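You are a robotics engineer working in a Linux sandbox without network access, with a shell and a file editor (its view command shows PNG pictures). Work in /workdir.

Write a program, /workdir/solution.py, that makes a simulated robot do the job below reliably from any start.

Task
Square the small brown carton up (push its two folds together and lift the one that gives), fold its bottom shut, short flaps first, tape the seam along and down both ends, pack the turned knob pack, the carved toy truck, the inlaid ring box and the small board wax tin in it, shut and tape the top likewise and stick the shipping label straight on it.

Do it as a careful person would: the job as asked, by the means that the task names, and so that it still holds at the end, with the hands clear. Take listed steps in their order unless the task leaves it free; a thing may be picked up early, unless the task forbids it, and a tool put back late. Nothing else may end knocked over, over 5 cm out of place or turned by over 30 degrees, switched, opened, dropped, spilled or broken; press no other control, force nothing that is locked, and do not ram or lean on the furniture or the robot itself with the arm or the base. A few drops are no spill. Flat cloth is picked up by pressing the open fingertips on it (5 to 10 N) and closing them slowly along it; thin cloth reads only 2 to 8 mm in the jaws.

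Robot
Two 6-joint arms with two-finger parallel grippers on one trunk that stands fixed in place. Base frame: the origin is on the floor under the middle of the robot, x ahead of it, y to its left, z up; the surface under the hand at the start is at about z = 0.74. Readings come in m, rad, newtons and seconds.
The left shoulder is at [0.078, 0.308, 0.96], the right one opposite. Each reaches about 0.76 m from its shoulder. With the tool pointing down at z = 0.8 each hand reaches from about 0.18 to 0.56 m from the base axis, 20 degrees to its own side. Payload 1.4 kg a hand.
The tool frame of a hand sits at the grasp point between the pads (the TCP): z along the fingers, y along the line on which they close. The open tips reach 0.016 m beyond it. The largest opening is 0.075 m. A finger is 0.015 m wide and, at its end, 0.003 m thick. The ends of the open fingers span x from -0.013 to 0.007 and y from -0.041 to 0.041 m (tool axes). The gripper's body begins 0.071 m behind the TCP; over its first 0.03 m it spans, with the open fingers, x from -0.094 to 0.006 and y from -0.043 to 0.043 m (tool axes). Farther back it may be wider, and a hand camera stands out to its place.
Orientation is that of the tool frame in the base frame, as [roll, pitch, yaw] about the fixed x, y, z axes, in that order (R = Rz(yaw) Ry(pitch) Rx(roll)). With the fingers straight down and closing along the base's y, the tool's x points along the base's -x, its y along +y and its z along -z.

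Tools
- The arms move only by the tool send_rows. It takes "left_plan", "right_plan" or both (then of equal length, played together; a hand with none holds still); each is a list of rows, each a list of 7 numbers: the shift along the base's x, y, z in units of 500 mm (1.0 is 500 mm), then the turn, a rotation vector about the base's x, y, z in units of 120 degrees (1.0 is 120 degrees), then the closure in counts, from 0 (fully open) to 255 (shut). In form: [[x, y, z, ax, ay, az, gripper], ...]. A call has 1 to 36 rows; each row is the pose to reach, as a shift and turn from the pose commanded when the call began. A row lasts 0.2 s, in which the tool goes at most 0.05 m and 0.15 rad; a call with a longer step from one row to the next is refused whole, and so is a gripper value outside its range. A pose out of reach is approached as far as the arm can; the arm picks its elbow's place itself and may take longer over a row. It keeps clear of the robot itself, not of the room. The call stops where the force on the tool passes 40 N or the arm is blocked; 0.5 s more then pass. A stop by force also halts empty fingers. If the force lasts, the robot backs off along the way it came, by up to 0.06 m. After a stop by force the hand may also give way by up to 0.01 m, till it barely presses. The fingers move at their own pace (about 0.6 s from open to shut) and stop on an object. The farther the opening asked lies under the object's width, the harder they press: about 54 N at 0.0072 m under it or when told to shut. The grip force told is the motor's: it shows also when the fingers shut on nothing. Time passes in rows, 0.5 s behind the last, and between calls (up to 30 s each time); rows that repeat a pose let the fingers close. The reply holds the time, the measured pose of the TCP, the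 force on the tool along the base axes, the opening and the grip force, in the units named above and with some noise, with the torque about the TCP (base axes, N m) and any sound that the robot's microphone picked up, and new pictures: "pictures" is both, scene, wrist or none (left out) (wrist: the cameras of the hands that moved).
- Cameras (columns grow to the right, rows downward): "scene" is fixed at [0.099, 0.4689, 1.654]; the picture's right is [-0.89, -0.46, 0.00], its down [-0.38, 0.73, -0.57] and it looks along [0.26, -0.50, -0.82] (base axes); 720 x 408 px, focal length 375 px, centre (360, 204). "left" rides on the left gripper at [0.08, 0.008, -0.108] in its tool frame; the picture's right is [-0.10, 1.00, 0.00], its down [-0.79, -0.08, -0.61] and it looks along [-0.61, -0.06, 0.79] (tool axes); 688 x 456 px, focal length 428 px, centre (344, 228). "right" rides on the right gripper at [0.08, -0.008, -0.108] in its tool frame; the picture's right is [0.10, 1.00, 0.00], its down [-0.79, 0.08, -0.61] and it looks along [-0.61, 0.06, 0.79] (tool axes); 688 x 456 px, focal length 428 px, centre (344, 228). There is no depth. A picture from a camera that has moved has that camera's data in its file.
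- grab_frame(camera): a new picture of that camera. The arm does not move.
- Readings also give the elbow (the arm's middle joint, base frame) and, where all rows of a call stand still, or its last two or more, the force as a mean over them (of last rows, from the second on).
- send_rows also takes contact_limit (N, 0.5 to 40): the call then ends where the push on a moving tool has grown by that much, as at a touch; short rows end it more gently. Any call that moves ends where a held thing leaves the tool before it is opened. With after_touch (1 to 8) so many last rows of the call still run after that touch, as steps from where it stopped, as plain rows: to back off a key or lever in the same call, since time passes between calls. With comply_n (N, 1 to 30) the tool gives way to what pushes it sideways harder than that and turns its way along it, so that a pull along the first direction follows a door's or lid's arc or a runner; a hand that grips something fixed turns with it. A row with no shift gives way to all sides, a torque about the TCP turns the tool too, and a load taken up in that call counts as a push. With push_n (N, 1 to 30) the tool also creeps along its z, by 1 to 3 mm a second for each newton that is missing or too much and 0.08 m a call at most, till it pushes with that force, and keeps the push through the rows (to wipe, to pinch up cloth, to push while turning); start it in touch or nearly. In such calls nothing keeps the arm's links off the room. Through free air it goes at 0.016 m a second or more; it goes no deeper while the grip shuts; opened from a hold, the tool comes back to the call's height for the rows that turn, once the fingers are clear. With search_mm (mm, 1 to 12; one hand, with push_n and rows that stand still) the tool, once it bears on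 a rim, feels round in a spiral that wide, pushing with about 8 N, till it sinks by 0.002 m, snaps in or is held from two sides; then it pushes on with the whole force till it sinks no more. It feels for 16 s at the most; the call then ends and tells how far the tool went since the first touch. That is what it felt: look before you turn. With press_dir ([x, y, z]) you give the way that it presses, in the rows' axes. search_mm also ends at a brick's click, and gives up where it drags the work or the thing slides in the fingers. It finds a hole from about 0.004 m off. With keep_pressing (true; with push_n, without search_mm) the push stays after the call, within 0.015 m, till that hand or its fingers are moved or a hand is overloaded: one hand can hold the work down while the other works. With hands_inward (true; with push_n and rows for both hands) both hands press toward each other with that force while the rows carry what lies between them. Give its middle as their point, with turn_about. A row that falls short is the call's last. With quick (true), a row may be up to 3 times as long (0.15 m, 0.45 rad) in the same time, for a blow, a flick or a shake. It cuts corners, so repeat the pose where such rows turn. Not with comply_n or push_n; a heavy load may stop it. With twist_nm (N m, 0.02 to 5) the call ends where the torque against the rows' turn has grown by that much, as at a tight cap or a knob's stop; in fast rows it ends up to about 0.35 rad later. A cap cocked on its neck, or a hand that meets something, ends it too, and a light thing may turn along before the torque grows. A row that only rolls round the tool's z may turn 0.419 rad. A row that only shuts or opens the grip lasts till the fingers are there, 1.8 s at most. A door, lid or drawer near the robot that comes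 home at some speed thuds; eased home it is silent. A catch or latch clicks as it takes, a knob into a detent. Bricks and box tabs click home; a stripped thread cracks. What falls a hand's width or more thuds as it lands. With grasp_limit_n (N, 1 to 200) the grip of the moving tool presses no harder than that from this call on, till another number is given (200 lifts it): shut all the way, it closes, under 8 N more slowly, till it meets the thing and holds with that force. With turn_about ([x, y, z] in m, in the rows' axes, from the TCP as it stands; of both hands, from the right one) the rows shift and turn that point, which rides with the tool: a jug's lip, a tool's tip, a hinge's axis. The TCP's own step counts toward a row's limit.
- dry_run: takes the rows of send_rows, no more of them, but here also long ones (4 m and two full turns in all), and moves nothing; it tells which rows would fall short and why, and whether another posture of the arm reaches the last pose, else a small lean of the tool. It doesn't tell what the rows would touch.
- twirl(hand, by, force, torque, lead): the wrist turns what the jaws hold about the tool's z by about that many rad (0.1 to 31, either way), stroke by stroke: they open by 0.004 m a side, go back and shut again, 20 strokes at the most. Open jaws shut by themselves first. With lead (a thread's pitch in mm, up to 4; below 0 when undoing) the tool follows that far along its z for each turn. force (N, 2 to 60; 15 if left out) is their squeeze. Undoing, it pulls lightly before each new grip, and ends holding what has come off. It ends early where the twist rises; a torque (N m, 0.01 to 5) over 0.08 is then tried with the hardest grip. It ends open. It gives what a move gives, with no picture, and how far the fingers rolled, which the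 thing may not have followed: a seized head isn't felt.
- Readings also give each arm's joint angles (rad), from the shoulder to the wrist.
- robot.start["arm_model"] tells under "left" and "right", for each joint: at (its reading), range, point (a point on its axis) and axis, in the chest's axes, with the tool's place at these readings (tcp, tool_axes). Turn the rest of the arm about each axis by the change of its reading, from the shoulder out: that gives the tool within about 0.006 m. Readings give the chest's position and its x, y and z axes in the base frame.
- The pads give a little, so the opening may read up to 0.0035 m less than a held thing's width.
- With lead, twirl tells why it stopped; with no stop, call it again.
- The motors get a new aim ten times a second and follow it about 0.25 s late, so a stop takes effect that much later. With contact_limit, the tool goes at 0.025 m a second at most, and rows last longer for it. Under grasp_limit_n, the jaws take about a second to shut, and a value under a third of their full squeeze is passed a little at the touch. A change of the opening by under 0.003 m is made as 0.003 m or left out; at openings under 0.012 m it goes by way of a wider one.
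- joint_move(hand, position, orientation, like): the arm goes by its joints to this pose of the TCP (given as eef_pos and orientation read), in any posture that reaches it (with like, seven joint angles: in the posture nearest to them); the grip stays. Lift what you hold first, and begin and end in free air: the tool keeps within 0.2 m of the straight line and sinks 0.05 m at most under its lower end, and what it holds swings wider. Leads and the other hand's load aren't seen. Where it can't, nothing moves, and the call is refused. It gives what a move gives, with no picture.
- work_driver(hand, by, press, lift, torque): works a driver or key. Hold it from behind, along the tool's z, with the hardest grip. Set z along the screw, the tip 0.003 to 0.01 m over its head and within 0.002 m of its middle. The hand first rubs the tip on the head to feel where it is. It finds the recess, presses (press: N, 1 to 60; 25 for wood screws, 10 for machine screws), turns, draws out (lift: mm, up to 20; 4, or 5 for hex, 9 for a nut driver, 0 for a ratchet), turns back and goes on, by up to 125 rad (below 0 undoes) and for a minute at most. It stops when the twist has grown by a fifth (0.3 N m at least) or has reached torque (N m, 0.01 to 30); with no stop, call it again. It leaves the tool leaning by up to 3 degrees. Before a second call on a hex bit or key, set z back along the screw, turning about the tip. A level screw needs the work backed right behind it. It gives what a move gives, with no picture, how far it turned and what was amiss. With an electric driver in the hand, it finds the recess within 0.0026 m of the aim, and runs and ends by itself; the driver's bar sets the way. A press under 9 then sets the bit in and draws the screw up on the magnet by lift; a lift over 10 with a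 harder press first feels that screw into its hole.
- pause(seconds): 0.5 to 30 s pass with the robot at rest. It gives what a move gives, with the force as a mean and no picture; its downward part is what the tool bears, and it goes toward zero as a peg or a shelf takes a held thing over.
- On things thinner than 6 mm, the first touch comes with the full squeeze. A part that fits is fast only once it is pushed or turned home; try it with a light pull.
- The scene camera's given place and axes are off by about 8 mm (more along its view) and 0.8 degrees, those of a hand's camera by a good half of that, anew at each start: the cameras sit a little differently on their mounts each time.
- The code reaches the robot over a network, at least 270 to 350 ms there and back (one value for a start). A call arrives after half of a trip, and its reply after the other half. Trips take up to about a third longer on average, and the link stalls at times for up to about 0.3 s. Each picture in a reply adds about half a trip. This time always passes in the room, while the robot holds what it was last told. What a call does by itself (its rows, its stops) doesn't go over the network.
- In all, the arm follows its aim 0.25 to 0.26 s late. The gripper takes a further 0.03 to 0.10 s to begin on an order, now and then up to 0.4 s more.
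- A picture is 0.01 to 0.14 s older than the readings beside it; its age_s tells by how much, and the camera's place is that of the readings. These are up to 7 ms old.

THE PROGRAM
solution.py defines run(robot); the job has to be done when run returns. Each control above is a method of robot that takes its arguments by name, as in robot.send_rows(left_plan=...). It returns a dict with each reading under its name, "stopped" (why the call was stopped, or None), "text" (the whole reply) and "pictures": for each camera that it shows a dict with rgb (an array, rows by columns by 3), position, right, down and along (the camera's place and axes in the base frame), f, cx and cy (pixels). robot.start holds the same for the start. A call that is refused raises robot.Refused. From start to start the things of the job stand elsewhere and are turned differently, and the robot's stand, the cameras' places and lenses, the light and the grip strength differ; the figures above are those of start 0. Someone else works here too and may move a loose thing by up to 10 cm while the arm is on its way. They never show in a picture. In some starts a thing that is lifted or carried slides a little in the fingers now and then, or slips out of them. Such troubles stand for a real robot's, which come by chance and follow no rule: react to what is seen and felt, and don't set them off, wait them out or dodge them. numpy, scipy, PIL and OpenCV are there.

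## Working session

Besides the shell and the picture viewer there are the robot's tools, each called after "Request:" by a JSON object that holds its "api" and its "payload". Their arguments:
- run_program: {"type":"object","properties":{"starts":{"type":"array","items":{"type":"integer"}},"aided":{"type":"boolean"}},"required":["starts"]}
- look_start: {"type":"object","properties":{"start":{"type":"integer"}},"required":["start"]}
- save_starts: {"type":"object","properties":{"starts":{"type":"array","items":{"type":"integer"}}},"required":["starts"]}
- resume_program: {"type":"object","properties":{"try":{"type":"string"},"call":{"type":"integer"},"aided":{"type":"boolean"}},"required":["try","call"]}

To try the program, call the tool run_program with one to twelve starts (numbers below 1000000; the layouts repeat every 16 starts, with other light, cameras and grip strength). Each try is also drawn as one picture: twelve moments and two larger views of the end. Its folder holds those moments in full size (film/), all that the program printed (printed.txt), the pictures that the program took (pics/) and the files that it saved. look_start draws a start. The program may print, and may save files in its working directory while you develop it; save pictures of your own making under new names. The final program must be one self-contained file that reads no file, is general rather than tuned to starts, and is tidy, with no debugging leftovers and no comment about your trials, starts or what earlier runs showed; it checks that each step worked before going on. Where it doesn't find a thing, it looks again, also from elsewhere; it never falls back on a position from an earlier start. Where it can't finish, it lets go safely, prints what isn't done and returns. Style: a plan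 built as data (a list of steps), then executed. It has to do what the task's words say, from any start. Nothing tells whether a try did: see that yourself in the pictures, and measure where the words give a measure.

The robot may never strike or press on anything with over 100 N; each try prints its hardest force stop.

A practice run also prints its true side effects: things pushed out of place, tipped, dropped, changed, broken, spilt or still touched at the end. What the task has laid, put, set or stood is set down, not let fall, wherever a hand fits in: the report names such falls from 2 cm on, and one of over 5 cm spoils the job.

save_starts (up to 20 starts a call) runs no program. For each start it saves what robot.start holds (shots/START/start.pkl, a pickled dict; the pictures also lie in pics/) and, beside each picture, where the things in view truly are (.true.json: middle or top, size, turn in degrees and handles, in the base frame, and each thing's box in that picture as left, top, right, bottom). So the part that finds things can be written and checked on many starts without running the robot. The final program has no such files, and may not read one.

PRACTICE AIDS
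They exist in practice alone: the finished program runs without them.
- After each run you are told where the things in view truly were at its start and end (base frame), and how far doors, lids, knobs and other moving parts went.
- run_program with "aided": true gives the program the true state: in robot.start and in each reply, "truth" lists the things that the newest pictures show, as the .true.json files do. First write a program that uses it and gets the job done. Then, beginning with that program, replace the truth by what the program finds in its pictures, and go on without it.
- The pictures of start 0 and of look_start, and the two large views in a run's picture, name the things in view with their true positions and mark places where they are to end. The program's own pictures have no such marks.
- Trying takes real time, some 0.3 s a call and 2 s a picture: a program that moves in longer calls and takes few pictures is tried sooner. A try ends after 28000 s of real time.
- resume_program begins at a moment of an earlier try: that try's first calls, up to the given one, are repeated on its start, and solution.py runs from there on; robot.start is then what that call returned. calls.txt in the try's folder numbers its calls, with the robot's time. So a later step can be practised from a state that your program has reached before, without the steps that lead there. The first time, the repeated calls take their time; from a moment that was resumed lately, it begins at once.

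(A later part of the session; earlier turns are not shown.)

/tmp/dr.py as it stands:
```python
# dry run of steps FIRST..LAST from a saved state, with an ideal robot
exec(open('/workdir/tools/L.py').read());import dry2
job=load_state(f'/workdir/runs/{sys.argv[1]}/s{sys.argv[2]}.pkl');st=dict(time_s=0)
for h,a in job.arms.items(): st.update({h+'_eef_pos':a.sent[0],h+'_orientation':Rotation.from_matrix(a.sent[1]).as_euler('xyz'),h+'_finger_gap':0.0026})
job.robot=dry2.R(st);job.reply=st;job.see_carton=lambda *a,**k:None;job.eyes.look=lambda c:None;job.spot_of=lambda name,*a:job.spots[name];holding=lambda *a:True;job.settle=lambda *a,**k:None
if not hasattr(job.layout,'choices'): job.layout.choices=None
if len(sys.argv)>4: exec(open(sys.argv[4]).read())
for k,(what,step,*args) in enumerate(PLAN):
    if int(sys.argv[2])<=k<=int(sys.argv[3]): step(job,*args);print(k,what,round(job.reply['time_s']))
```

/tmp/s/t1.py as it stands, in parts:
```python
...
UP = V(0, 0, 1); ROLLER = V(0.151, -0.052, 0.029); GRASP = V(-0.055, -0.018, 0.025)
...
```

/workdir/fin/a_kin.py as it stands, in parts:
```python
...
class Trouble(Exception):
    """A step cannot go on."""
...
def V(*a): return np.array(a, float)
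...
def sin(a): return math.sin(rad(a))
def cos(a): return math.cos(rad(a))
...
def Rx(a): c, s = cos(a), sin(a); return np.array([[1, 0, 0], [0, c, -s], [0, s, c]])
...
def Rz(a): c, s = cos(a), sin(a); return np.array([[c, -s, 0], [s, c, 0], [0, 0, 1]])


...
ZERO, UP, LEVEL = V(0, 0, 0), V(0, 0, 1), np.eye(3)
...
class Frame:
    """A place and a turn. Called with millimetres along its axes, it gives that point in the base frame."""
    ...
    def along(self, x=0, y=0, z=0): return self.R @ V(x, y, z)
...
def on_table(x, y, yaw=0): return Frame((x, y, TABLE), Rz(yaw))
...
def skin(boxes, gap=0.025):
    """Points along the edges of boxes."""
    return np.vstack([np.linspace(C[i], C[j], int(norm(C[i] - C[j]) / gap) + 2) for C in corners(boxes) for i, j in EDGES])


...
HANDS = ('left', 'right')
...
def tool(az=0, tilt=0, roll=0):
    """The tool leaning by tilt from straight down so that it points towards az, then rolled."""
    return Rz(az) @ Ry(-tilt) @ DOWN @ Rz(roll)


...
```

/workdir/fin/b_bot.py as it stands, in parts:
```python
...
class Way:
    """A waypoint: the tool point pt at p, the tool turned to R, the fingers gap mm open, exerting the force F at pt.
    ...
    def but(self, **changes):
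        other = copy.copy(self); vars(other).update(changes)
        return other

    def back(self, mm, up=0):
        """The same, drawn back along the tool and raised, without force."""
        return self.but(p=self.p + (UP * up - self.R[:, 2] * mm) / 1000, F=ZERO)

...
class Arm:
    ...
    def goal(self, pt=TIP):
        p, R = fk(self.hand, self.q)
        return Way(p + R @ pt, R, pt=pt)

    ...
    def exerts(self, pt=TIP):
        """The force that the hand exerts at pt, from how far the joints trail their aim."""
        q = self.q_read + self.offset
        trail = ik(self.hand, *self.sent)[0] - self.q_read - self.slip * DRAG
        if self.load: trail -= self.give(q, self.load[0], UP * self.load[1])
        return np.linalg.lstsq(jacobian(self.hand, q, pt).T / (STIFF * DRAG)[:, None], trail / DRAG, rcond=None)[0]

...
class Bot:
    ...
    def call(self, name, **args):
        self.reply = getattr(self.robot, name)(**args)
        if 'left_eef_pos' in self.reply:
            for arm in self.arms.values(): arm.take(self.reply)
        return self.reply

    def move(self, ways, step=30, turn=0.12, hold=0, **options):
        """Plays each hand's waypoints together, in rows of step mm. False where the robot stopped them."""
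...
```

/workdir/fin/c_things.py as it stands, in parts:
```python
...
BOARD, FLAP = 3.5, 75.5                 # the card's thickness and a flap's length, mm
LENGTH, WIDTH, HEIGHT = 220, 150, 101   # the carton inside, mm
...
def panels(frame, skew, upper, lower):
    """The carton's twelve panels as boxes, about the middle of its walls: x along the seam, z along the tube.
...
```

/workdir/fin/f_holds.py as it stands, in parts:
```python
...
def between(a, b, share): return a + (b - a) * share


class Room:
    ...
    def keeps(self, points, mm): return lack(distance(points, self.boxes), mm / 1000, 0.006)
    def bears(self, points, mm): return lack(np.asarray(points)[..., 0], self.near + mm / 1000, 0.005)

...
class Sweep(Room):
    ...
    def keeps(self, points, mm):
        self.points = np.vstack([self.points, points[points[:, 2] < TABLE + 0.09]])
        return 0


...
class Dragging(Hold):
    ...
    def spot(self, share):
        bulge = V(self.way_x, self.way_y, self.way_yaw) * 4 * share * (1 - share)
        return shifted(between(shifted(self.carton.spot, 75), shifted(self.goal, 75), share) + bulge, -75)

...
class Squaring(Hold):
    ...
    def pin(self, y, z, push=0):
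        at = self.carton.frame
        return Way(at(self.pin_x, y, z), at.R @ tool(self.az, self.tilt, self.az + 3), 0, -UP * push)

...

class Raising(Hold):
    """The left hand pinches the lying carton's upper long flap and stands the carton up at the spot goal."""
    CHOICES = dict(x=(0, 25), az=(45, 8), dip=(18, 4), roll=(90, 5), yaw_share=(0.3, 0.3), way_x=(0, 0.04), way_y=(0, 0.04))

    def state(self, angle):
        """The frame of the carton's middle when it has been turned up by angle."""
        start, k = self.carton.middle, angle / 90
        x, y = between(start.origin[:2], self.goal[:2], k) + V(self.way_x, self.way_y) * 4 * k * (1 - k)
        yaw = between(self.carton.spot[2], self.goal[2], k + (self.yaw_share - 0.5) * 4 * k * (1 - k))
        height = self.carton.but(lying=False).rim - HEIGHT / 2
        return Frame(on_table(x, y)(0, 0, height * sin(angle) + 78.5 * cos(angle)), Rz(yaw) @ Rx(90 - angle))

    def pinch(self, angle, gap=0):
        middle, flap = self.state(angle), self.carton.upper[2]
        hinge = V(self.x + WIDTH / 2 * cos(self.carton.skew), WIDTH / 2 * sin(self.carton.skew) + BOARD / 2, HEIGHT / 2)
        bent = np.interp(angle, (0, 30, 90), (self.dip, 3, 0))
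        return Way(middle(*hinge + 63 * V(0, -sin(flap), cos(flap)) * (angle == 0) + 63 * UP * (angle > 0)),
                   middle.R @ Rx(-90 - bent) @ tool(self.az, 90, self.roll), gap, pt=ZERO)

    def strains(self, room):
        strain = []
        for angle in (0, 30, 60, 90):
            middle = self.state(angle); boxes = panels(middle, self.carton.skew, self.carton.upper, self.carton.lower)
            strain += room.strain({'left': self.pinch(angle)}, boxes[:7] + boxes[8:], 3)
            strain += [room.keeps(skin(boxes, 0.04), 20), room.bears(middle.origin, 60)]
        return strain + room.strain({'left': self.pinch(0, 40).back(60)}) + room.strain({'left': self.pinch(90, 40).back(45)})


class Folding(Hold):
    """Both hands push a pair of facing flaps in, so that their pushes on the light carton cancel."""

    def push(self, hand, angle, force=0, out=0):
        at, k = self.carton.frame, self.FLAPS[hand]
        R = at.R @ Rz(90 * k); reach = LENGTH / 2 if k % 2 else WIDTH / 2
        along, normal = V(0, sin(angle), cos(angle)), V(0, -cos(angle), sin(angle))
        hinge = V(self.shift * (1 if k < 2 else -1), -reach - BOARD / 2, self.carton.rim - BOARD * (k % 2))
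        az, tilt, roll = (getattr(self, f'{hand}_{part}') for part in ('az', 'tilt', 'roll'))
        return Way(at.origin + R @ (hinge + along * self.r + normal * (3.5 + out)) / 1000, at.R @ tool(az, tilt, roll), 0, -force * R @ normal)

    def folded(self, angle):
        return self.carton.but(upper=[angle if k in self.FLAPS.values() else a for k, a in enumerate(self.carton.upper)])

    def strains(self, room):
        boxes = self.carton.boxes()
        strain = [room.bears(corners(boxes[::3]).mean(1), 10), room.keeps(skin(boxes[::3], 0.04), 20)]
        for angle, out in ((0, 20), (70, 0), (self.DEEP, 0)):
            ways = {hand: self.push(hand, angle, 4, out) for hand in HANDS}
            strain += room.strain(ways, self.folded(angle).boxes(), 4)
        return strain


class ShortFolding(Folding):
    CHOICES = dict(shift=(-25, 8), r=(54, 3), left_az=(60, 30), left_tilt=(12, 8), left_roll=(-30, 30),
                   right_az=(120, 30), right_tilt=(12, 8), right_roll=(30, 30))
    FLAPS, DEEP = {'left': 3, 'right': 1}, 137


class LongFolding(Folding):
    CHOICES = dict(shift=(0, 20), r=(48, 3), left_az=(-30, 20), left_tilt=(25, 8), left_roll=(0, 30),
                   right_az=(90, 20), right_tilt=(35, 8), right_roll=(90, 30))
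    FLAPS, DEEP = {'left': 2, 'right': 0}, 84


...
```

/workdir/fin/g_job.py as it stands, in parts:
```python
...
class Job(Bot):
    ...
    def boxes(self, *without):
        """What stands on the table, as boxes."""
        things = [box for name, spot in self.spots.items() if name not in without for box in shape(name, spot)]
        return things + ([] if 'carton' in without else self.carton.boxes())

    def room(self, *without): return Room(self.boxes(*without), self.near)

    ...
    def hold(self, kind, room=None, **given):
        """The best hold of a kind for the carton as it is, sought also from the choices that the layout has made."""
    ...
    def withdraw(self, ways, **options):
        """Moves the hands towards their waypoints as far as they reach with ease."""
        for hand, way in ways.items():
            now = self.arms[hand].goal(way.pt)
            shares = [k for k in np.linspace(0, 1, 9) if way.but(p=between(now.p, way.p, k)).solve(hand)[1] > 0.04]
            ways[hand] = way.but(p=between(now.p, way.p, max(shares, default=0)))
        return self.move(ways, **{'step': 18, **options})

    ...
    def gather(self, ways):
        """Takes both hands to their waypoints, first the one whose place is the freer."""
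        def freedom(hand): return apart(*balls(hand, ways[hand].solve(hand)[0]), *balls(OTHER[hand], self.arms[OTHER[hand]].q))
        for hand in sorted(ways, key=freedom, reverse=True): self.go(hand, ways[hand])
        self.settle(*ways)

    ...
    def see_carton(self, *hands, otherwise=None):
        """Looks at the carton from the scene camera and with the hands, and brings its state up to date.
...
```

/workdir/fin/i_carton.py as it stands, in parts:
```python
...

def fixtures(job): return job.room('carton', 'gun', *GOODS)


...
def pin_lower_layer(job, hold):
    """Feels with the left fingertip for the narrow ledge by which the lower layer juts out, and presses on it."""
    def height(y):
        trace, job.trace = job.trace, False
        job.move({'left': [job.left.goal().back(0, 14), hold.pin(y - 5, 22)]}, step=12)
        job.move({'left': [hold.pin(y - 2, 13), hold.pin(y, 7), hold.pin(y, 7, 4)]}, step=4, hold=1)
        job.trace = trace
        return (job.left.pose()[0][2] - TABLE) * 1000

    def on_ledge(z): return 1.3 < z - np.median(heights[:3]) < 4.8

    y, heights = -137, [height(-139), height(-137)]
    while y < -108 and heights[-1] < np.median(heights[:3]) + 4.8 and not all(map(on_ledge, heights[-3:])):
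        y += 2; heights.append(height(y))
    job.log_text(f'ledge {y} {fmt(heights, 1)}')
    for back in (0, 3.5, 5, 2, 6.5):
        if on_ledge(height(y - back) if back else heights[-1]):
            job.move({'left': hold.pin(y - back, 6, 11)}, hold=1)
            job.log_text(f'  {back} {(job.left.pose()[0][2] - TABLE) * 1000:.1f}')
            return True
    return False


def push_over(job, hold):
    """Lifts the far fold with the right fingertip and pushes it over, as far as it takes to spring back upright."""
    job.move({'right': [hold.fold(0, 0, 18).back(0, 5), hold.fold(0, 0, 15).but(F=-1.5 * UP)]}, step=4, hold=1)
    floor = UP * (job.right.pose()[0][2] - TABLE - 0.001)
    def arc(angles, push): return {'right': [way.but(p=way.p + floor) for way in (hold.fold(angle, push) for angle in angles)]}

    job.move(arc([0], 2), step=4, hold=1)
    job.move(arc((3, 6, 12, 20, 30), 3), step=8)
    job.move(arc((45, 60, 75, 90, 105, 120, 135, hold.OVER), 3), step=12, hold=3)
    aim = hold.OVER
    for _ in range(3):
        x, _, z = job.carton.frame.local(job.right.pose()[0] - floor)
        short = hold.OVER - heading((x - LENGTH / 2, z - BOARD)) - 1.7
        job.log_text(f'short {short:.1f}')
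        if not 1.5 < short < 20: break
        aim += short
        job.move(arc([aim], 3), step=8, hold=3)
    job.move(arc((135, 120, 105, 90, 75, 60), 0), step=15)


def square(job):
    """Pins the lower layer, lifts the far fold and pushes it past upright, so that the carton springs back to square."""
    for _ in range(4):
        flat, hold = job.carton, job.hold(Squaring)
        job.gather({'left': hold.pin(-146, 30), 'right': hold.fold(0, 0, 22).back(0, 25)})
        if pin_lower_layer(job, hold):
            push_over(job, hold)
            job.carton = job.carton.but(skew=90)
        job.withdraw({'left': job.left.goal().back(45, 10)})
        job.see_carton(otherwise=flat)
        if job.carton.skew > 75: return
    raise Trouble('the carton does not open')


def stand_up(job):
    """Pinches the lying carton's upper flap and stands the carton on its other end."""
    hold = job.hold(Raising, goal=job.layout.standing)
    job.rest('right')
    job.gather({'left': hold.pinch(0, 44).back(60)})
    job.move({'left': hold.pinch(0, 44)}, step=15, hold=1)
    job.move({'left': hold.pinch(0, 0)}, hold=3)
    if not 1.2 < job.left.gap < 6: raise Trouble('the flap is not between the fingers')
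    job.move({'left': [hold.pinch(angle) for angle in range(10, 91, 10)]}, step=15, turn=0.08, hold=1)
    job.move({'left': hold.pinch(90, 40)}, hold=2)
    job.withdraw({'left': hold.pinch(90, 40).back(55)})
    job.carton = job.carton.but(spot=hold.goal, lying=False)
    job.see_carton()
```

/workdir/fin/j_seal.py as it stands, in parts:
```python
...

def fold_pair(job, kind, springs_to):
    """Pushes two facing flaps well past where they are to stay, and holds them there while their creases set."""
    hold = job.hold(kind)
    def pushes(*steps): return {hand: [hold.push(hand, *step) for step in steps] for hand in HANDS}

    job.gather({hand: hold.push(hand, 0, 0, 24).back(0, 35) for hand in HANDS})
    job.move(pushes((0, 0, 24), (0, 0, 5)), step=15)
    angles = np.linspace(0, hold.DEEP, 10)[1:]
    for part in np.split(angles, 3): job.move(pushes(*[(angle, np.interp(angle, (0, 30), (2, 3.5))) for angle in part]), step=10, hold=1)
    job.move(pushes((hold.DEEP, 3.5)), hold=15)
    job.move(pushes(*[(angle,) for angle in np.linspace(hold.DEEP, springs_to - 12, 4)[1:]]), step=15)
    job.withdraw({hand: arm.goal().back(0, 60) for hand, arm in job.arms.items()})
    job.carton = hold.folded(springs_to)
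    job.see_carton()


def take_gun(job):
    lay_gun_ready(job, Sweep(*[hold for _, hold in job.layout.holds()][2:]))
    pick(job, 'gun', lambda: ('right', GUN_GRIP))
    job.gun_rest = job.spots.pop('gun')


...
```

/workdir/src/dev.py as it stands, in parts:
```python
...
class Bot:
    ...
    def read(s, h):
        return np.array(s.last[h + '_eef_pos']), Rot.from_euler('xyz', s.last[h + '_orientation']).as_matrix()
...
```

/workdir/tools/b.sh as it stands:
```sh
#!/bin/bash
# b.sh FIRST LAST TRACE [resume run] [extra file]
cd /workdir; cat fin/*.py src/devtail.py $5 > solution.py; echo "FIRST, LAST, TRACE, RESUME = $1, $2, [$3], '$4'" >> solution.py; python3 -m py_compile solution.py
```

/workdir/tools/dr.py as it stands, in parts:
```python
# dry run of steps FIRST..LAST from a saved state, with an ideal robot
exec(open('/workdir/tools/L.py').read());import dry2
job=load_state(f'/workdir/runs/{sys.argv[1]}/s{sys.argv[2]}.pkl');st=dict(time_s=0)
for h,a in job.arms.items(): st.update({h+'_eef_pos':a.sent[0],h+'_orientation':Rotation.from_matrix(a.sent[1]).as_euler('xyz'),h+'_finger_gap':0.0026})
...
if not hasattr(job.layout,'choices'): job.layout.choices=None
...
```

```bash
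cd /workdir && python3 - <<'E'
import re
p='fin/i_carton.py'; s=open(p).read()
a=s.index("    job.move(arc((45, 60, 75, 90, 105, 120, 135, hold.OVER), 3)"); b=s.index("def square(job)")
s=s[:a]+'''    job.move(arc((45, 60, 75, 90, 105, 120, hold.OVER), 3), step=12)
    job.call('pause', seconds=CREASE_SETS)
    job.move(arc((120, 105, 90, 75, 60), 0), step=12)


'''+s[b:]
s=s.replace("def fixtures(job)","CREASE_SETS = 7         # seconds for which a crease is held, so that it springs back less\n\n\ndef fixtures(job)")
open(p,'w').write(s)
p='fin/j_seal.py'; s=open(p).read()
a=s.index("    angles = np.linspace(0, hold.DEEP, 10)[1:]"); b=s.index("    job.move(pushes(*[(angle,) for")
s=s[:a]+'''    forces = dict.fromkeys(HANDS, 3)
    for angle in np.arange(hold.DEEP, 5, -13)[::-1]:
        job.move({hand: hold.push(hand, angle, forces[hand]) for hand in HANDS}, step=6)
        forces = {hand: np.clip(arm.exerts() @ hold.push(hand, angle, 1).F, 2, 9) for hand, arm in job.arms.items()}
    job.move({hand: hold.push(hand, angle, forces[hand]) for hand in HANDS})
    job.call('pause', seconds=CREASE_SETS)
'''+s[b:]
open(p,'w').write(s)
E
tools/b.sh 4 7 "6,7" 064_start0
```

```text
(no output)
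```

Request:
{"api": "resume_program", "payload": {"try": "064_start0", "call": 102, "aided": true}}

```text
start 0: the program ran to its end; ended at 601 s after 141 calls; force stops 1, the hardest at 40 N; side effects: none; picture: runs/070_start0/film.png
truly, at the start (base frame, m): small brown carton middle [0.506, -0.221, 0.742], turned -89.0 degrees; turned knob pack middle [0.447, 0.208, 0.758], turned -175.0 degrees; small brown carton inside top [0.461, -0.222, 0.818], turned -89.0 degrees; carved toy truck middle [0.492, 0.017, 0.759], turned 97.0 degrees; inlaid ring box middle [0.363, -0.055, 0.759], turned -13.0 degrees; small board wax tin middle [0.323, 0.085, 0.755], turned -37.0 degrees; shipping label middle [0.594, 0.043, 0.815], turned -102.0 degrees; small brown carton left bottom flap middle [0.42, -0.188, 0.748], turned to 0.0 degrees (shut 90.0, open 0.0); small brown carton front bottom flap middle [0.417, -0.223, 0.742], turned to 0.0 degrees (shut 90.0, open 0.0); small brown carton left wall middle [0.505, -0.186, 0.748], turned to 2.0 degrees (shut 90.0, open 0.0); small brown carton back bottom flap middle [0.42, -0.373, 0.751], turned to 0.0 degrees (shut 90.0, open 0.0); small brown carton back wall middle [0.509, -0.371, 0.751], turned to 178.0 degrees (shut 90.0, open 0.0); small brown carton left top flap middle [0.59, -0.184, 0.748], turned to 0.0 degrees (shut 90.0, open 0.0); small brown carton front top flap middle [0.595, -0.219, 0.742], turned to 0.0 degrees (shut 90.0, open 0.0); small brown carton back top flap middle [0.598, -0.369, 0.751], turned to 0.0 degrees (shut 90.0, open 0.0); label feeder middle [0.619, 0.038, 0.777], turned -102.0 degrees
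truly, at the end (base frame, m): small brown carton middle [0.344, -0.166, 0.742], turned -43.0 degrees; turned knob pack middle [0.447, 0.208, 0.758], turned -175.0 degrees; carved toy truck middle [0.557, 0.187, 0.759], turned 96.0 degrees; inlaid ring box middle [0.336, 0.179, 0.759], turned -13.0 degrees; small board wax tin middle [0.323, 0.085, 0.755], turned -37.0 degrees; shipping label middle [0.594, 0.043, 0.815], turned -102.0 degrees; small brown carton back bottom flap middle [0.287, -0.234, 0.9], turned to -6.9 degrees (shut 90.0, open 0.0); small brown carton right bottom flap middle [0.37, -0.306, 0.818], turned to 0.0 degrees (shut 90.0, open 0.0); small brown carton back wall middle [0.347, -0.169, 0.895], turned to 91.9 degrees (shut 90.0, open 0.0); small brown carton right wall middle [0.428, -0.244, 0.819], turned to 88.1 degrees (shut 90.0, open 0.0); small brown carton front bottom flap middle [0.283, -0.231, 0.742], turned to 1.0 degrees (shut 90.0, open 0.0); small brown carton left bottom flap middle [0.206, -0.154, 0.819], turned to 0.4 degrees (shut 90.0, open 0.0); red tape gun middle [0.485, -0.604, 0.769], turned 28.0 degrees; small brown carton back top flap middle [0.408, -0.104, 0.896], turned to -0.5 degrees (shut 90.0, open 0.0); small brown carton left wall middle [0.264, -0.092, 0.819], turned to 88.1 degrees (shut 90.0, open 0.0); small brown carton right top flap middle [0.485, -0.182, 0.818], turned to -0.0 degrees (shut 90.0, open 0.0)
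truly, parts that move: small brown carton left bottom flap turns from 90 (shut) to 0 (open) degrees: 0 at the start, 0 to 0.5 on the way, 0.4 at the end; small brown carton front bottom flap turns from 90 (shut) to 0 (open) degrees: 0 at the start, -0.1 to 1 on the way, 1 at the end; small brown carton left wall turns from 90 (shut) to 0 (open) degrees: 2 at the start, 2 to 135 on the way, 88.1 at the end; small brown carton back bottom flap turns from 90 (shut) to 0 (open) degrees: 0 at the start, -27.3 to 0 on the way, -6.9 at the end; small brown carton back wall turns from 90 (shut) to 0 (open) degrees: 178 at the start, 45 to 178 on the way, 91.9 at the end; small brown carton left top flap turns from 90 (shut) to 0 (open) degrees: 0 at the start, 0 to 0 on the way, 0 at the end; small brown carton front top flap turns from 90 (shut) to 0 (open) degrees: 0 at the start, 0 to 0.7 on the way, 0.7 at the end; small brown carton back top flap turns from 90 (shut) to 0 (open) degrees: 0 at the start, -6.6 to 0 on the way, -0.5 at the end
  Squaring -21 78 35 180 29 | 0.7
  ledge -117 [2.2 2.0 1.9 1.9 1.8 1.9 2.0 1.8 2.0 4.1 5.0 9.0]
    3.5 0.9
  see #149 [435 -77 -77] 0.95 n5 err[-4 6 -0]1
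  Squaring -20 79 35 180 29 | 1.7
  #159 NOTE stopped in row 7 (left hand): the force on the tool passed its limit at 40 N (the readings []
  ledge -117 [1.6 1.6 5.9 1.8 1.8 1.8 1.9 1.7 1.7 2.8 3.1 8.5]
    2 1.5
  see #200 [437 -73 -77] 0.93 n5 sk90 [-3 2 1 -1] err[-3 6 -0]2
4 square #200 t0 cpu7 
  Raising 3 47 20 89 0.38 -0.01 0.01 | 4.3
  see #218 [379 -128 -41] 0.19 n5 sk92 [-1 2 3 -1] err[4 -25 124]2
  see #229 [380 -129 -42] 0.16 n10 sk93 [-1 2 3 -1] err[6 -25 124]1
  see #241 [382 -132 -42] 0.18 n15 sk91 [-1 1 3 -1] err[6 -25 124]1
FAILED 5 stand up #243: the carton is not to be seen as it should be
```

```bash
cd /workdir && python3 - <<'E'
p='fin/f_holds.py'; s=open(p).read()
a=s.index("class Raising(Hold)"); b=s.index("class Folding(Hold)")
s=s[:a]+'''class Raising(Hold):
    """The left hand pinches the lying carton's upper long flap, lifts the carton by it and stands it up at the spot goal."""
    CHOICES = dict(x=(0, 25), az=(45, 8), dip=(18, 4), roll=(90, 5), yaw_share=(0.3, 0.3), way_x=(0, 0.04), way_y=(0, 0.04))
    HANGS = 68          # the carton's angle while it hangs from the upright flap; from there it pivots on the table

    def state(self, angle):
        """The frame of the carton's middle when it has been turned up by angle."""
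        k, pivot = min(angle / self.HANGS, 1), max(angle, self.HANGS)
        height, half = self.carton.but(lying=False).rim - HEIGHT / 2, WIDTH / 2 + BOARD
        end = on_table(*self.goal)(0, half * (sin(pivot) - 1) - height * cos(pivot))
        x, y = between(self.carton.middle.origin[:2], end[:2], k) + V(self.way_x, self.way_y) * 4 * k * (1 - k)
        yaw = between(self.carton.spot[2], self.goal[2], k + (self.yaw_share - 0.5) * 4 * k * (1 - k))
        z = height * sin(angle) + half * cos(angle) + np.interp(angle, (10, 34, self.HANGS, self.HANGS + 4), (0, 14, 14, 0))
        return Frame(on_table(x, y)(0, 0, z), Rz(yaw) @ Rx(90 - angle))

    def pinch(self, angle, gap=0):
        middle, bent = self.state(angle), np.interp(angle, (0, 34, self.HANGS, 90), (self.dip, 0, 90 - self.HANGS, 0))
        flap = -bent if angle else self.carton.upper[2]
        hinge = V(self.x + WIDTH / 2 * cos(self.carton.skew), WIDTH / 2 * sin(self.carton.skew) + BOARD / 2, HEIGHT / 2)
        return Way(middle(*hinge + 63 * V(0, -sin(flap), cos(flap))), middle.R @ Rx(-90 - bent) @ tool(self.az, 90, self.roll), gap, pt=ZERO)

    def strains(self, room):
        strain = []
        for angle in (0, 34, self.HANGS, 90):
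            middle = self.state(angle); boxes = panels(middle, self.carton.skew, self.carton.upper, self.carton.lower)
            strain += room.strain({'left': self.pinch(angle)}, boxes[:7] + boxes[8:], 3)
            strain += [room.keeps(skin(boxes, 0.04), 20), room.bears(middle.origin, 60)]
        return strain + room.strain({'left': self.pinch(0, 40).back(60)}) + room.strain({'left': self.pinch(90, 40).back(45)})


'''+s[b:]
s=s.replace("tool(self.az, self.tilt, self.az + 3), 0, -UP * push)","tool(self.az, self.tilt, self.az + 3), 0, at.along(0, max(push - 5, 0) / 4, -push))")
open(p,'w').write(s)
p='fin/i_carton.py'; s=open(p).read()
s=s.replace("for back in (0, 3.5, 5, 2, 6.5):","for back in (0, 2, 3.5, 1, 5):")
s=s.replace("for angle in range(10, 91, 10)]}, step=15, turn=0.08, hold=1)","for angle in (10, 22, 34, 45, 56, hold.HANGS)]}, step=15, turn=0.08, hold=3)\n    job.move({'left': [hold.pinch(angle) for angle in (72, 78, 84, 90)]}, step=10, hold=1)")
open(p,'w').write(s)
E
cat /tmp/t1.py; cat tools/lays.py | head -50; tools/b.sh 4 7 "5,6,7" 064_start0;  python3 tools/dr.py 069_start0 5 7 2>&1 | grep -v '^#' | tail
```

```text
# offline: arrangement + clearing + drag on the true layouts with an ideal robot
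exec(open('/workdir/tools/lays.py').read())
import dry2,pickle
NAMES={'knob pack':'turned knob pack','toy truck':'carved toy truck','ring box':'inlaid ring box','wax tin':'small board wax tin'}
def ideal(k):
    job=Dev(dry2.R(pickle.load(open(f'/workdir/shots/{k}/start.pkl','rb'))));T=things(k)
    job.spots={**lay(k),**{n:V(*T[m]['centre'][:2],T[m]['yaw']) for n,m in NAMES.items()}}
    job.spots['gun']=job.gun_home=V(*GUNS.get(k,(max(.45,XE[k]+.2),-.58,0)));job.near=XE[k];job.sides=(-.76,SIDES[k]);job.carton=Carton(FLAT[k]);job.rest()
    job.see_carton=lambda *a:None;job.eyes.look=lambda c:None
    g=globals();g['locate']=lambda name,*a:(job.spots[name],);g['holding']=lambda *a:True
    return job
GUNS={3:(.354,-.567,-21),4:(.605,-.655,-15),9:(.48,-.505,4),10:(.459,-.375,2),12:(.429,-.498,14)}
if __name__=='__main__':
  for k in map(int,sys.argv[1].split(',')):
    print('==',k);job=ideal(k);t=time.time()
    try:
        f=f'/tmp/lay{k}.pkl'
        if os.path.exists(f): job.layout=_dec(pickle.load(open(f,'rb')))
        else: arrange(job);pickle.dump(_enc(job.layout),open(f,'wb'))
        make_room(job);drag(job);job.carton=Carton(job.layout.flat);globals()["pin_lower_layer"]=lambda *a:True;square(job);job.left.gap=2;T0=Arm.take;Arm.take=lambda s,r:(T0(s,r),setattr(s,"gap",2.6))[0];stand_up(job);Arm.take=T0
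    except Trouble as e: print('TROUBLE',e)
    print('  cpu',round(time.time()-t),'t',round(job.reply['time_s']))
exec(open('/workdir/tools/L.py').read())
from truth import *
LEAF=[(.71,-.305,0),(.617,-.252,4),(.71,-.255,0),(.569,-.323,3),(.83,-.29,0),(.66,-.265,0),(.71,-.265,-5),(.75,-.17,0),(.745,-.35,0),(.70,-.16,0),(.713,-.125,0),(.68,-.33,0),(.644,-.284,4),(.65,-.185,0),(.60,-.17,0),(.725,-.22,0)]
SIDES=[.35,.33,.43,.344,.296,.37,.4,.45,.35,.45,.49,.28,.444,.35,.4,.44]
FLAT=[(.506,-.221,-89),(.382,-.209,-96),(.523,-.255,-116),(.302,-.241,-66),(.551,-.217,-120),(.365,-.21,-100),(.414,-.129,-28),(.423,-.136,-75),(.494,-.114,-99),(.464,-.133,-95),(.448,-.163,2),(.33,-.221,-87),(.362,-.193,-1),(.418,-.194,-73),(.316,-.078,-58),(.437,-.09,-100)]
def lay(k):
    T=things(k);t=T.get('shipping label');f=T.get('label feeder')
    lab=V(*t['centre'][:2],t['yaw']) if t else shifted(V(*f['centre'][:2],f['yaw']),0,-26)
    return dict(feeder=lab,leaflet=V(*LEAF[k]))
def fixed(k): return Room([b for n,s in lay(k).items() for b in shape(n,s)],XE[k])
def show(h): return ' '.join(f'{n}={getattr(h,n):.{0 if abs(c[1])>1 else 2}f}' for n,c in h.CHOICES.items())+f' | {h.left_over:.1f}'
def why(h,room_,th=0.7):
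    S=Room.strain;log={}
    def st(self,ways,work=(),mm=7):
        r=S(self,ways,work,mm);K=['lim','give','self','behind','table','fixed','work','arm'];names=[h_[0]+':'+k for h_ in ways for k in K]+['apart']
        for n,v in zip(names,r):
            if v>th: log[n]=max(log.get(n,0),v)
        return [0*v for v in r]
    Room.strain=st;r=max(h.strains(room_));Room.strain=S
    if r>th: log['other']=r
    return ' '.join(f'{n}={v:.1f}' for n,v in log.items())
  Raising 0 47 20 89 0.30 0.00 0.00 | 2.6
5 stand up 28
  ShortFolding -18 54 52 15 -22 77 25 31 | 1.5
6 short 58
  LongFolding 2 49 -36 34 28 89 35 137 | 1.1
7 long 84
```

Request:
{"api": "resume_program", "payload": {"try": "064_start0", "call": 102, "aided": true}}

```text
start 0: the program ran to its end; ended at 543 s after 122 calls; force stops 0; side effects: none; picture: runs/071_start0/film.png
truly, at the start (base frame, m): small brown carton middle [0.506, -0.221, 0.742], turned -89.0 degrees; turned knob pack middle [0.447, 0.208, 0.758], turned -175.0 degrees; small brown carton inside top [0.461, -0.222, 0.818], turned -89.0 degrees; carved toy truck middle [0.492, 0.017, 0.759], turned 97.0 degrees; inlaid ring box middle [0.363, -0.055, 0.759], turned -13.0 degrees; small board wax tin middle [0.323, 0.085, 0.755], turned -37.0 degrees; shipping label middle [0.594, 0.043, 0.815], turned -102.0 degrees; small brown carton left bottom flap middle [0.42, -0.188, 0.748], turned to 0.0 degrees (shut 90.0, open 0.0); small brown carton front bottom flap middle [0.417, -0.223, 0.742], turned to 0.0 degrees (shut 90.0, open 0.0); small brown carton left wall middle [0.505, -0.186, 0.748], turned to 2.0 degrees (shut 90.0, open 0.0); small brown carton back bottom flap middle [0.42, -0.373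, 0.751], turned to 0.0 degrees (shut 90.0, open 0.0); small brown carton back wall middle [0.509, -0.371, 0.751], turned to 178.0 degrees (shut 90.0, open 0.0); small brown carton left top flap middle [0.59, -0.184, 0.748], turned to 0.0 degrees (shut 90.0, open 0.0); small brown carton front top flap middle [0.595, -0.219, 0.742], turned to 0.0 degrees (shut 90.0, open 0.0); small brown carton back top flap middle [0.598, -0.369, 0.751], turned to 0.0 degrees (shut 90.0, open 0.0); label feeder middle [0.619, 0.038, 0.777], turned -102.0 degrees
truly, at the end (base frame, m): small brown carton middle [0.381, -0.116, 0.866], turned -32.0 degrees; turned knob pack middle [0.447, 0.208, 0.758], turned -175.0 degrees; small brown carton inside top [0.421, -0.051, 0.911], turned -32.0 degrees; carved toy truck middle [0.557, 0.187, 0.759], turned 96.0 degrees; inlaid ring box middle [0.336, 0.179, 0.759], turned -13.0 degrees; small board wax tin middle [0.322, 0.086, 0.755], turned -38.0 degrees; shipping label middle [0.594, 0.043, 0.815], turned -102.0 degrees; small brown carton front bottom flap middle [0.381, -0.115, 0.955], turned to 1.2 degrees (shut 90.0, open 0.0); small brown carton left bottom flap middle [0.359, -0.014, 0.916], turned to 85.9 degrees (shut 90.0, open 0.0); small brown carton back bottom flap middle [0.464, 0.012, 0.955], turned to 0.7 degrees (shut 90.0, open 0.0); small brown carton left wall middle [0.328, 0.007, 0.866], turned to 88.5 degrees (shut 90.0, open 0.0); small brown carton right bottom flap middle [0.492, -0.093, 0.935], turned to 54.5 degrees (shut 90.0, open 0.0); small brown carton back wall middle [0.465, 0.013, 0.866], turned to 91.5 degrees (shut 90.0, open 0.0); small brown carton left top flap middle [0.328, 0.007, 0.782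], turned to 0.6 degrees (shut 90.0, open 0.0); small brown carton right wall middle [0.518, -0.11, 0.866], turned to 88.5 degrees (shut 90.0, open 0.0); small brown carton front top flap middle [0.381, -0.117, 0.778], turned to -0.6 degrees (shut 90.0, open 0.0)
truly, parts that move: small brown carton left bottom flap turns from 90 (shut) to 0 (open) degrees: 0 at the start, 0 to 144.6 on the way, 85.9 at the end; small brown carton front bottom flap turns from 90 (shut) to 0 (open) degrees: 0 at the start, -2.8 to 4.9 on the way, 1.2 at the end; small brown carton left wall turns from 90 (shut) to 0 (open) degrees: 2 at the start, 2 to 135 on the way, 88.5 at the end; small brown carton back bottom flap turns from 90 (shut) to 0 (open) degrees: 0 at the start, -16.1 to 8.3 on the way, 0.7 at the end; small brown carton back wall turns from 90 (shut) to 0 (open) degrees: 178 at the start, 45 to 178 on the way, 91.5 at the end; small brown carton left top flap turns from 90 (shut) to 0 (open) degrees: 0 at the start, 0 to 0.6 on the way, 0.6 at the end; small brown carton front top flap turns from 90 (shut) to 0 (open) degrees: 0 at the start, -12.2 to 2.8 on the way, -0.6 at the end; small brown carton back top flap turns from 90 (shut) to 0 (open) degrees: 0 at the start, -2.2 to 12.9 on the way, 0.5 at the end
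rb=75 c[359 -144 866]-40/90
#181 l[-69 -27 168] F[1 0 -3] r[66 -27 182] F[-1 -0 -3] bb=-4 fb=-2 lb=102 lW=88 rb=86 c[359 -145 866]-40/90
#182 l[-69 -28 162] F[1 0 -2] r[67 -26 176] F[-0 1 -5] bb=-4 fb=-2 lb=109 lW=87 rb=93 c[359 -145 866]-40/90
#183 l[-66 -28 156] F[0 0 -2] r[70 -27 175] F[2 3 -11] bb=-4 fb=-2 lb=115 lW=87 rb=93 c[359 -145 866]-40/90
#184 l[-63 -31 144] F[-2 1 -1] r[87 -24 176] F[4 4 -15] bb=-4 lb=133 lW=87 rb=95 c[365 -146 871]-40/90
#185 l[-61 -31 141] F[-3 1 -2] r[109 -18 177] F[4 4 -15] bb=-4 ft=-2 lb=145 lW=87 rb=94 c[373 -150 877]-41/90
#186 l[-61 -31 141] F[-4 1 -2] r[110 -17 178] F[4 4 -15] bb=-4 ft=-2 lb=144 lW=87 rb=94 c[373 -151 877]-41/90
#188 l[-63 -26 195] F[0 0 -1] r[63 -28 197] F[-0 0 -1] bb=-4 lb=86 lW=90 rb=56 c[338 -131 866]-41/90
#189 l[-62 -26 217] F[-0 0 -0] r[63 -28 253] F[-0 0 -0] bb=-4 lb=86 lW=90 rb=55 c[338 -131 866]-41/90
  see #198 [393 -69 -41] 0.76 n5 sk91 [0 84 -3 84] err[2 6 0]0
6 short #198 t0 cpu3 bb=-4 lb=86 lW=90 rb=55 c[338 -131 866]-41/90
  LongFolding 2 47 -45 36 21 96 33 141 | 0.4
#201 l[2 105 255] F[-1 -0 1] bb=-4 lb=86 lW=90 rb=55 c[338 -131 866]-41/90
#202 l[1 105 258] F[-0 -0 0] bb=-4 lb=86 lW=90 rb=55 c[338 -131 866]-41/90
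#203 l[2 88 223] F[-0 -0 -0] r[-1 -88 220] F[0 -0 1] bb=-2 lb=86 lW=90 rb=55 c[335 -134 866]-41/90
#204 l[4 83 223] F[-0 -4 -1] r[-1 -80 221] F[0 5 -1] bb=4 fb=5 lb=86 lW=90 rb=55 c[338 -130 866]-41/90
#205 l[5 87 223] F[0 -6 -3] r[-3 -76 216] F[0 9 -3] bb=5 bt=3 fb=4 ft=-2 lb=86 lW=90 rb=55 c[341 -127 866]-42/90
#206 l[5 84 222] F[2 -9 -6] r[-6 -75 197] F[1 12 -4] bb=8 lb=86 lW=92 rb=55 c[342 -125 866]-45/90
#207 l[6 79 221] F[1 -10 -9] r[-8 -80 181] F[0 13 -6] bb=8 bt=-2 ft=3 lb=86 lW=92 rb=55 c[339 -129 866]-45/90
#208 l[7 80 221] F[2 -10 -12] r[-9 -80 173] F[-0 14 -10] bb=8 ft=2 lb=86 lW=92 rb=55 c[339 -128 866]-45/90
#209 l[8 90 221] F[4 -10 -15] r[-8 -72 172] F[-1 14 -14] bb=8 bt=5 ft=-4 lb=86 lW=92 rb=55 c[345 -123 866]-45/90
#210 l[9 101 219] F[5 -9 -16] r[-7 -63 167] F[-1 13 -16] bb=8 bt=12 ft=-11 lb=87 lW=92 rb=56 c[352 -116 865]-45/90
#211 l[9 102 218] F[5 -10 -16] r[-7 -63 167] F[-1 12 -16] bb=8 bt=12 ft=-12 lb=87 lW=92 rb=56 c[353 -115 865]-45/90
#213 l[16 84 226] F[-2 -5 -1] r[-15 -82 185] F[2 6 2] bb=8 lb=87 lW=92 rb=56 c[330 -126 876]-51/93
#214 l[14 84 287] F[-2 -5 -1] r[-14 -83 246] F[2 7 2] bb=8 lb=87 lW=92 rb=56 c[331 -128 938]-50/93
  see #224 [427 -48 -30] 0.62 n5 sk88 [50 84 50 84] err[4 5 0]2
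7 long #224 t0 cpu3 lb=86 lW=88 rb=54 c[381 -116 866]-32/90
```

```bash
cd /workdir && sed -n 1,32p runs/071_start0/printed.txt | cut -c1-150
```

```text
  Squaring -21 78 35 180 29 | 0.7
  ledge -117 [2.2 2.0 1.9 2.2 2.1 2.0 1.8 1.7 1.7 4.4 4.7 8.7]
    3.5 1.8
  see #152 [438 -94 -74] 0.96 n5 sk91 [-0 1 4 0] err[-3 7 -0]2
4 square #152 t0 cpu2 
  Raising 0 47 21 88 0.30 0.00 0.00 | 3.0
#155 l[-5 -115 151] F[1 1 -1] g44 lW=91 c[432 -99 742]-76/0
#156 l[5 -111 174] F[1 0 -5] g3 bb=-16 lW=88 c[434 -99 743]-75/0
#157 l[-23 -5 287] F[-0 -1 2] g3 bb=-4 lW=90 c[321 -192 897]-39/85
#158 l[-60 55 243] F[-0 1 -1] g3 lW=87 c[362 -145 868]-39/91
#159 l[-59 54 243] F[-1 1 -0] g39 bb=-2 lW=87 c[361 -146 866]-39/90
#160 l[-93 35 278] F[-1 -0 1] g39 bb=-2 lW=87 c[361 -146 866]-39/90
  see #169 [418 -85 -38] 0.81 n5 sk88 [-0 0 -2 3] err[4 7 0]1
5 stand up #169 t0 cpu2 bb=-2 lW=87 c[361 -146 866]-39/90
  ShortFolding -27 54 63 19 -26 68 19 19 | 1.4
#172 l[-140 -27 262] F[-0 0 1] r[140 -25 262] F[-0 -0 0] bb=-2 lW=87 c[361 -146 866]-39/90
#173 r[139 -26 262] F[-0 -0 0] bb=-2 lW=87 c[361 -146 866]-39/90
#174 l[-121 -26 226] F[-0 0 0] r[121 -27 225] F[-0 -0 1] bb=-2 lW=86 c[358 -144 866]-39/90
#175 l[-109 -26 227] F[3 -0 -1] r[105 -26 224] F[-3 -0 0] bb=-2 lb=8 lW=85 rb=12 c[359 -144 867]-40/90
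#176 l[-104 -26 225] F[4 -0 -2] r[102 -26 224] F[-3 -0 -0] bb=-2 lb=13 lW=85 rb=15 c[359 -144 866]-40/90
#177 l[-95 -26 220] F[5 -0 -3] r[99 -25 223] F[-5 -0 -2] bb=-2 lb=24 lW=85 rb=18 c[359 -144 866]-40/90
#178 l[-80 -27 208] F[5 0 -4] r[80 -24 210] F[-5 -1 -1] bb=-2 lb=47 lW=85 rb=46 c[359 -144 866]-40/90
#179 l[-74 -27 201] F[4 0 -5] r[73 -25 202] F[-3 -0 -3] bb=-3 fb=-3 lb=58 lW=86 rb=60 c[359 -144 866]-40/90
#180 l[-70 -27 187] F[3 0 -5] r[68 -26 191] F[-2 -0 -3] bb=-4 fb=-2 lb=77 lW=87 rb=75 c[359 -144 866]-40/90
#181 l[-69 -27 168] F[1 0 -3] r[66 -27 182] F[-1 -0 -3] bb=-4 fb=-2 lb=102 lW=88 rb=86 c[359 -145 866]-40/90
#182 l[-69 -28 162] F[1 0 -2] r[67 -26 176] F[-0 1 -5] bb=-4 fb=-2 lb=109 lW=87 rb=93 c[359 -145 866]-40/90
#183 l[-66 -28 156] F[0 0 -2] r[70 -27 175] F[2 3 -11] bb=-4 fb=-2 lb=115 lW=87 rb=93 c[359 -145 866]-40/90
#184 l[-63 -31 144] F[-2 1 -1] r[87 -24 176] F[4 4 -15] bb=-4 lb=133 lW=87 rb=95 c[365 -146 871]-40/90
#185 l[-61 -31 141] F[-3 1 -2] r[109 -18 177] F[4 4 -15] bb=-4 ft=-2 lb=145 lW=87 rb=94 c[373 -150 877]-41/90
#186 l[-61 -31 141] F[-4 1 -2] r[110 -17 178] F[4 4 -15] bb=-4 ft=-2 lb=144 lW=87 rb=94 c[373 -151 877]-41/90
#188 l[-63 -26 195] F[0 0 -1] r[63 -28 197] F[-0 0 -1] bb=-4 lb=86 lW=90 rb=56 c[338 -131 866]-41/90
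#189 l[-62 -26 217] F[-0 0 -0] r[63 -28 253] F[-0 0 -0] bb=-4 lb=86 lW=90 rb=55 c[338 -131 866]-41/90
```

```bash
cd /workdir && python3 - <<'E'
p='fin/f_holds.py'; s=open(p).read()
a=s.index("class Raising(Hold)"); b=s.index("    def strains(self, room):\n        strain = []\n        for angle in (0, 34")
s=s[:a]+'''class Raising(Hold):
    """The left hand pinches the lying carton's upper long flap, lifts the carton by it and stands it up at the spot goal."""
    CHOICES = dict(x=(0, 25), az=(45, 8), dip=(16, 4), roll=(90, 5), yaw_share=(0.3, 0.3), way_x=(0, 0.04), way_y=(0, 0.04))

    def state(self, angle):
        """The frame of the carton's middle when it has been turned up by angle."""
        k, height = angle / 90, self.carton.but(lying=False).rim - HEIGHT / 2
        x, y = between(self.carton.middle.origin[:2], self.goal[:2], k) + V(self.way_x, self.way_y) * 4 * k * (1 - k)
        yaw = between(self.carton.spot[2], self.goal[2], k + (self.yaw_share - 0.5) * 4 * k * (1 - k))
        z = height * sin(angle) + (WIDTH / 2 + BOARD) * cos(angle) + np.interp(angle, (0, 20, 80, 90), (0, 14, 20, 0))
        return Frame(on_table(x, y)(0, 0, z), Rz(yaw) @ Rx(90 - angle))

    def pinch(self, angle, gap=0):
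        middle, bent = self.state(angle), np.interp(angle, (0, 30, 80, 90), (self.dip, 2, 4, 0))
        flap = -bent if angle else self.carton.upper[2]
        hinge = V(self.x + WIDTH / 2 * cos(self.carton.skew), WIDTH / 2 * sin(self.carton.skew) + BOARD / 2, HEIGHT / 2)
        return Way(middle(*hinge + 63 * V(0, -sin(flap), cos(flap))), middle.R @ Rx(-90 - bent) @ tool(self.az, 90, self.roll), gap, pt=ZERO)

'''+s[b:].replace("(0, 34, self.HANGS, 90)","(0, 30, 60, 90)")
s=s.replace("def push(self, hand, angle, force=0, out=0):","def push(self, hand, angle, force=0, out=0, shear=0):")
s=s.replace("0, -force * R @ normal)","0, R @ (-force * normal - V(shear, 0, 0)))")
open(p,'w').write(s)
p='fin/i_carton.py'; s=open(p).read()
a=s.index("    job.move({'left': [hold.pinch(angle) for angle in (10, 22"); b=s.index("    job.move({'left': hold.pinch(90, 40)}, hold=2)")
s=s[:a]+"    job.move({'left': [hold.pinch(angle) for angle in range(10, 91, 10)]}, step=12, turn=0.08, hold=1)\n"+s[b:]
open(p,'w').write(s)
p='fin/j_seal.py'; s=open(p).read()
a=s.index("def fold_pair"); b=s.index("def take_gun")
s=s[:a]+'''def press_in(job, hold, angles, shear):
    """Pushes both flaps through the angles, each stage with the force that the last one took. False where one catches.

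    While the flaps pass the rim, shear pulls the carton square, so that they fit between its walls.
    """
    forces = dict.fromkeys(HANDS, 3.5)
    for angle in (*angles, angles[-1]):
        job.move({hand: hold.push(hand, angle, forces[hand], 0, shear * (65 < angle < 115)) for hand in HANDS}, step=6)
        forces = {hand: max(arm.exerts() @ hold.push(hand, angle, 1).F, 2) for hand, arm in job.arms.items()}
        if max(forces.values()) > (7.5 if angle > 100 else 11): return False
    return True


def fold_pair(job, kind, springs_to):
    """Pushes two facing flaps well past where they are to stay, and holds them there while their creases set."""
    hold = job.hold(kind)
    def pushes(*steps): return {hand: [hold.push(hand, *step) for step in steps] for hand in HANDS}

    job.gather({hand: hold.push(hand, 0, 0, 24).back(0, 35) for hand in HANDS})
    job.move(pushes((0, 0, 24), (0, 0, 5)), step=15)
    angles = np.arange(hold.DEEP, 5, -13)[::-1]
    for shear in hold.SHEARS:
        done = press_in(job, hold, angles, shear)
        if done: break
        angles = angles[angles > 65]
        job.move(pushes((85, 3), (angles[0], 3)), step=8)
    job.call('pause', seconds=CREASE_SETS)
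    job.move(pushes(*[(angle,) for angle in np.linspace(hold.DEEP, springs_to - 12, 4)[1:]]), step=15)
    job.withdraw({hand: arm.goal().back(0, 60) for hand, arm in job.arms.items()})
    job.carton = hold.folded(springs_to)
    job.see_carton()
    if not done: raise Trouble('a flap catches')


'''+s[b:]
open(p,'w').write(s)
p='fin/f_holds.py'; s=open(p).read()
s=s.replace("FLAPS, DEEP = {'left': 3, 'right': 1}, 137","FLAPS, DEEP, SHEARS = {'left': 3, 'right': 1}, 137, (1.5, 2.8, 0, -1.5, 4)")
s=s.replace("FLAPS, DEEP = {'left': 2, 'right': 0}, 84","FLAPS, DEEP, SHEARS = {'left': 2, 'right': 0}, 84, (0,)")
open(p,'w').write(s)
E
tools/b.sh 5 7 "6,7" 071_start0; grep -n "" runs/071_start0/calls.txt | sed -n '152,154p' | cut -c1-150
```

```text
152:152 366.8 s grab_frame
153:153 371.9 s send_rows
154:154 378.5 s send_rows
```

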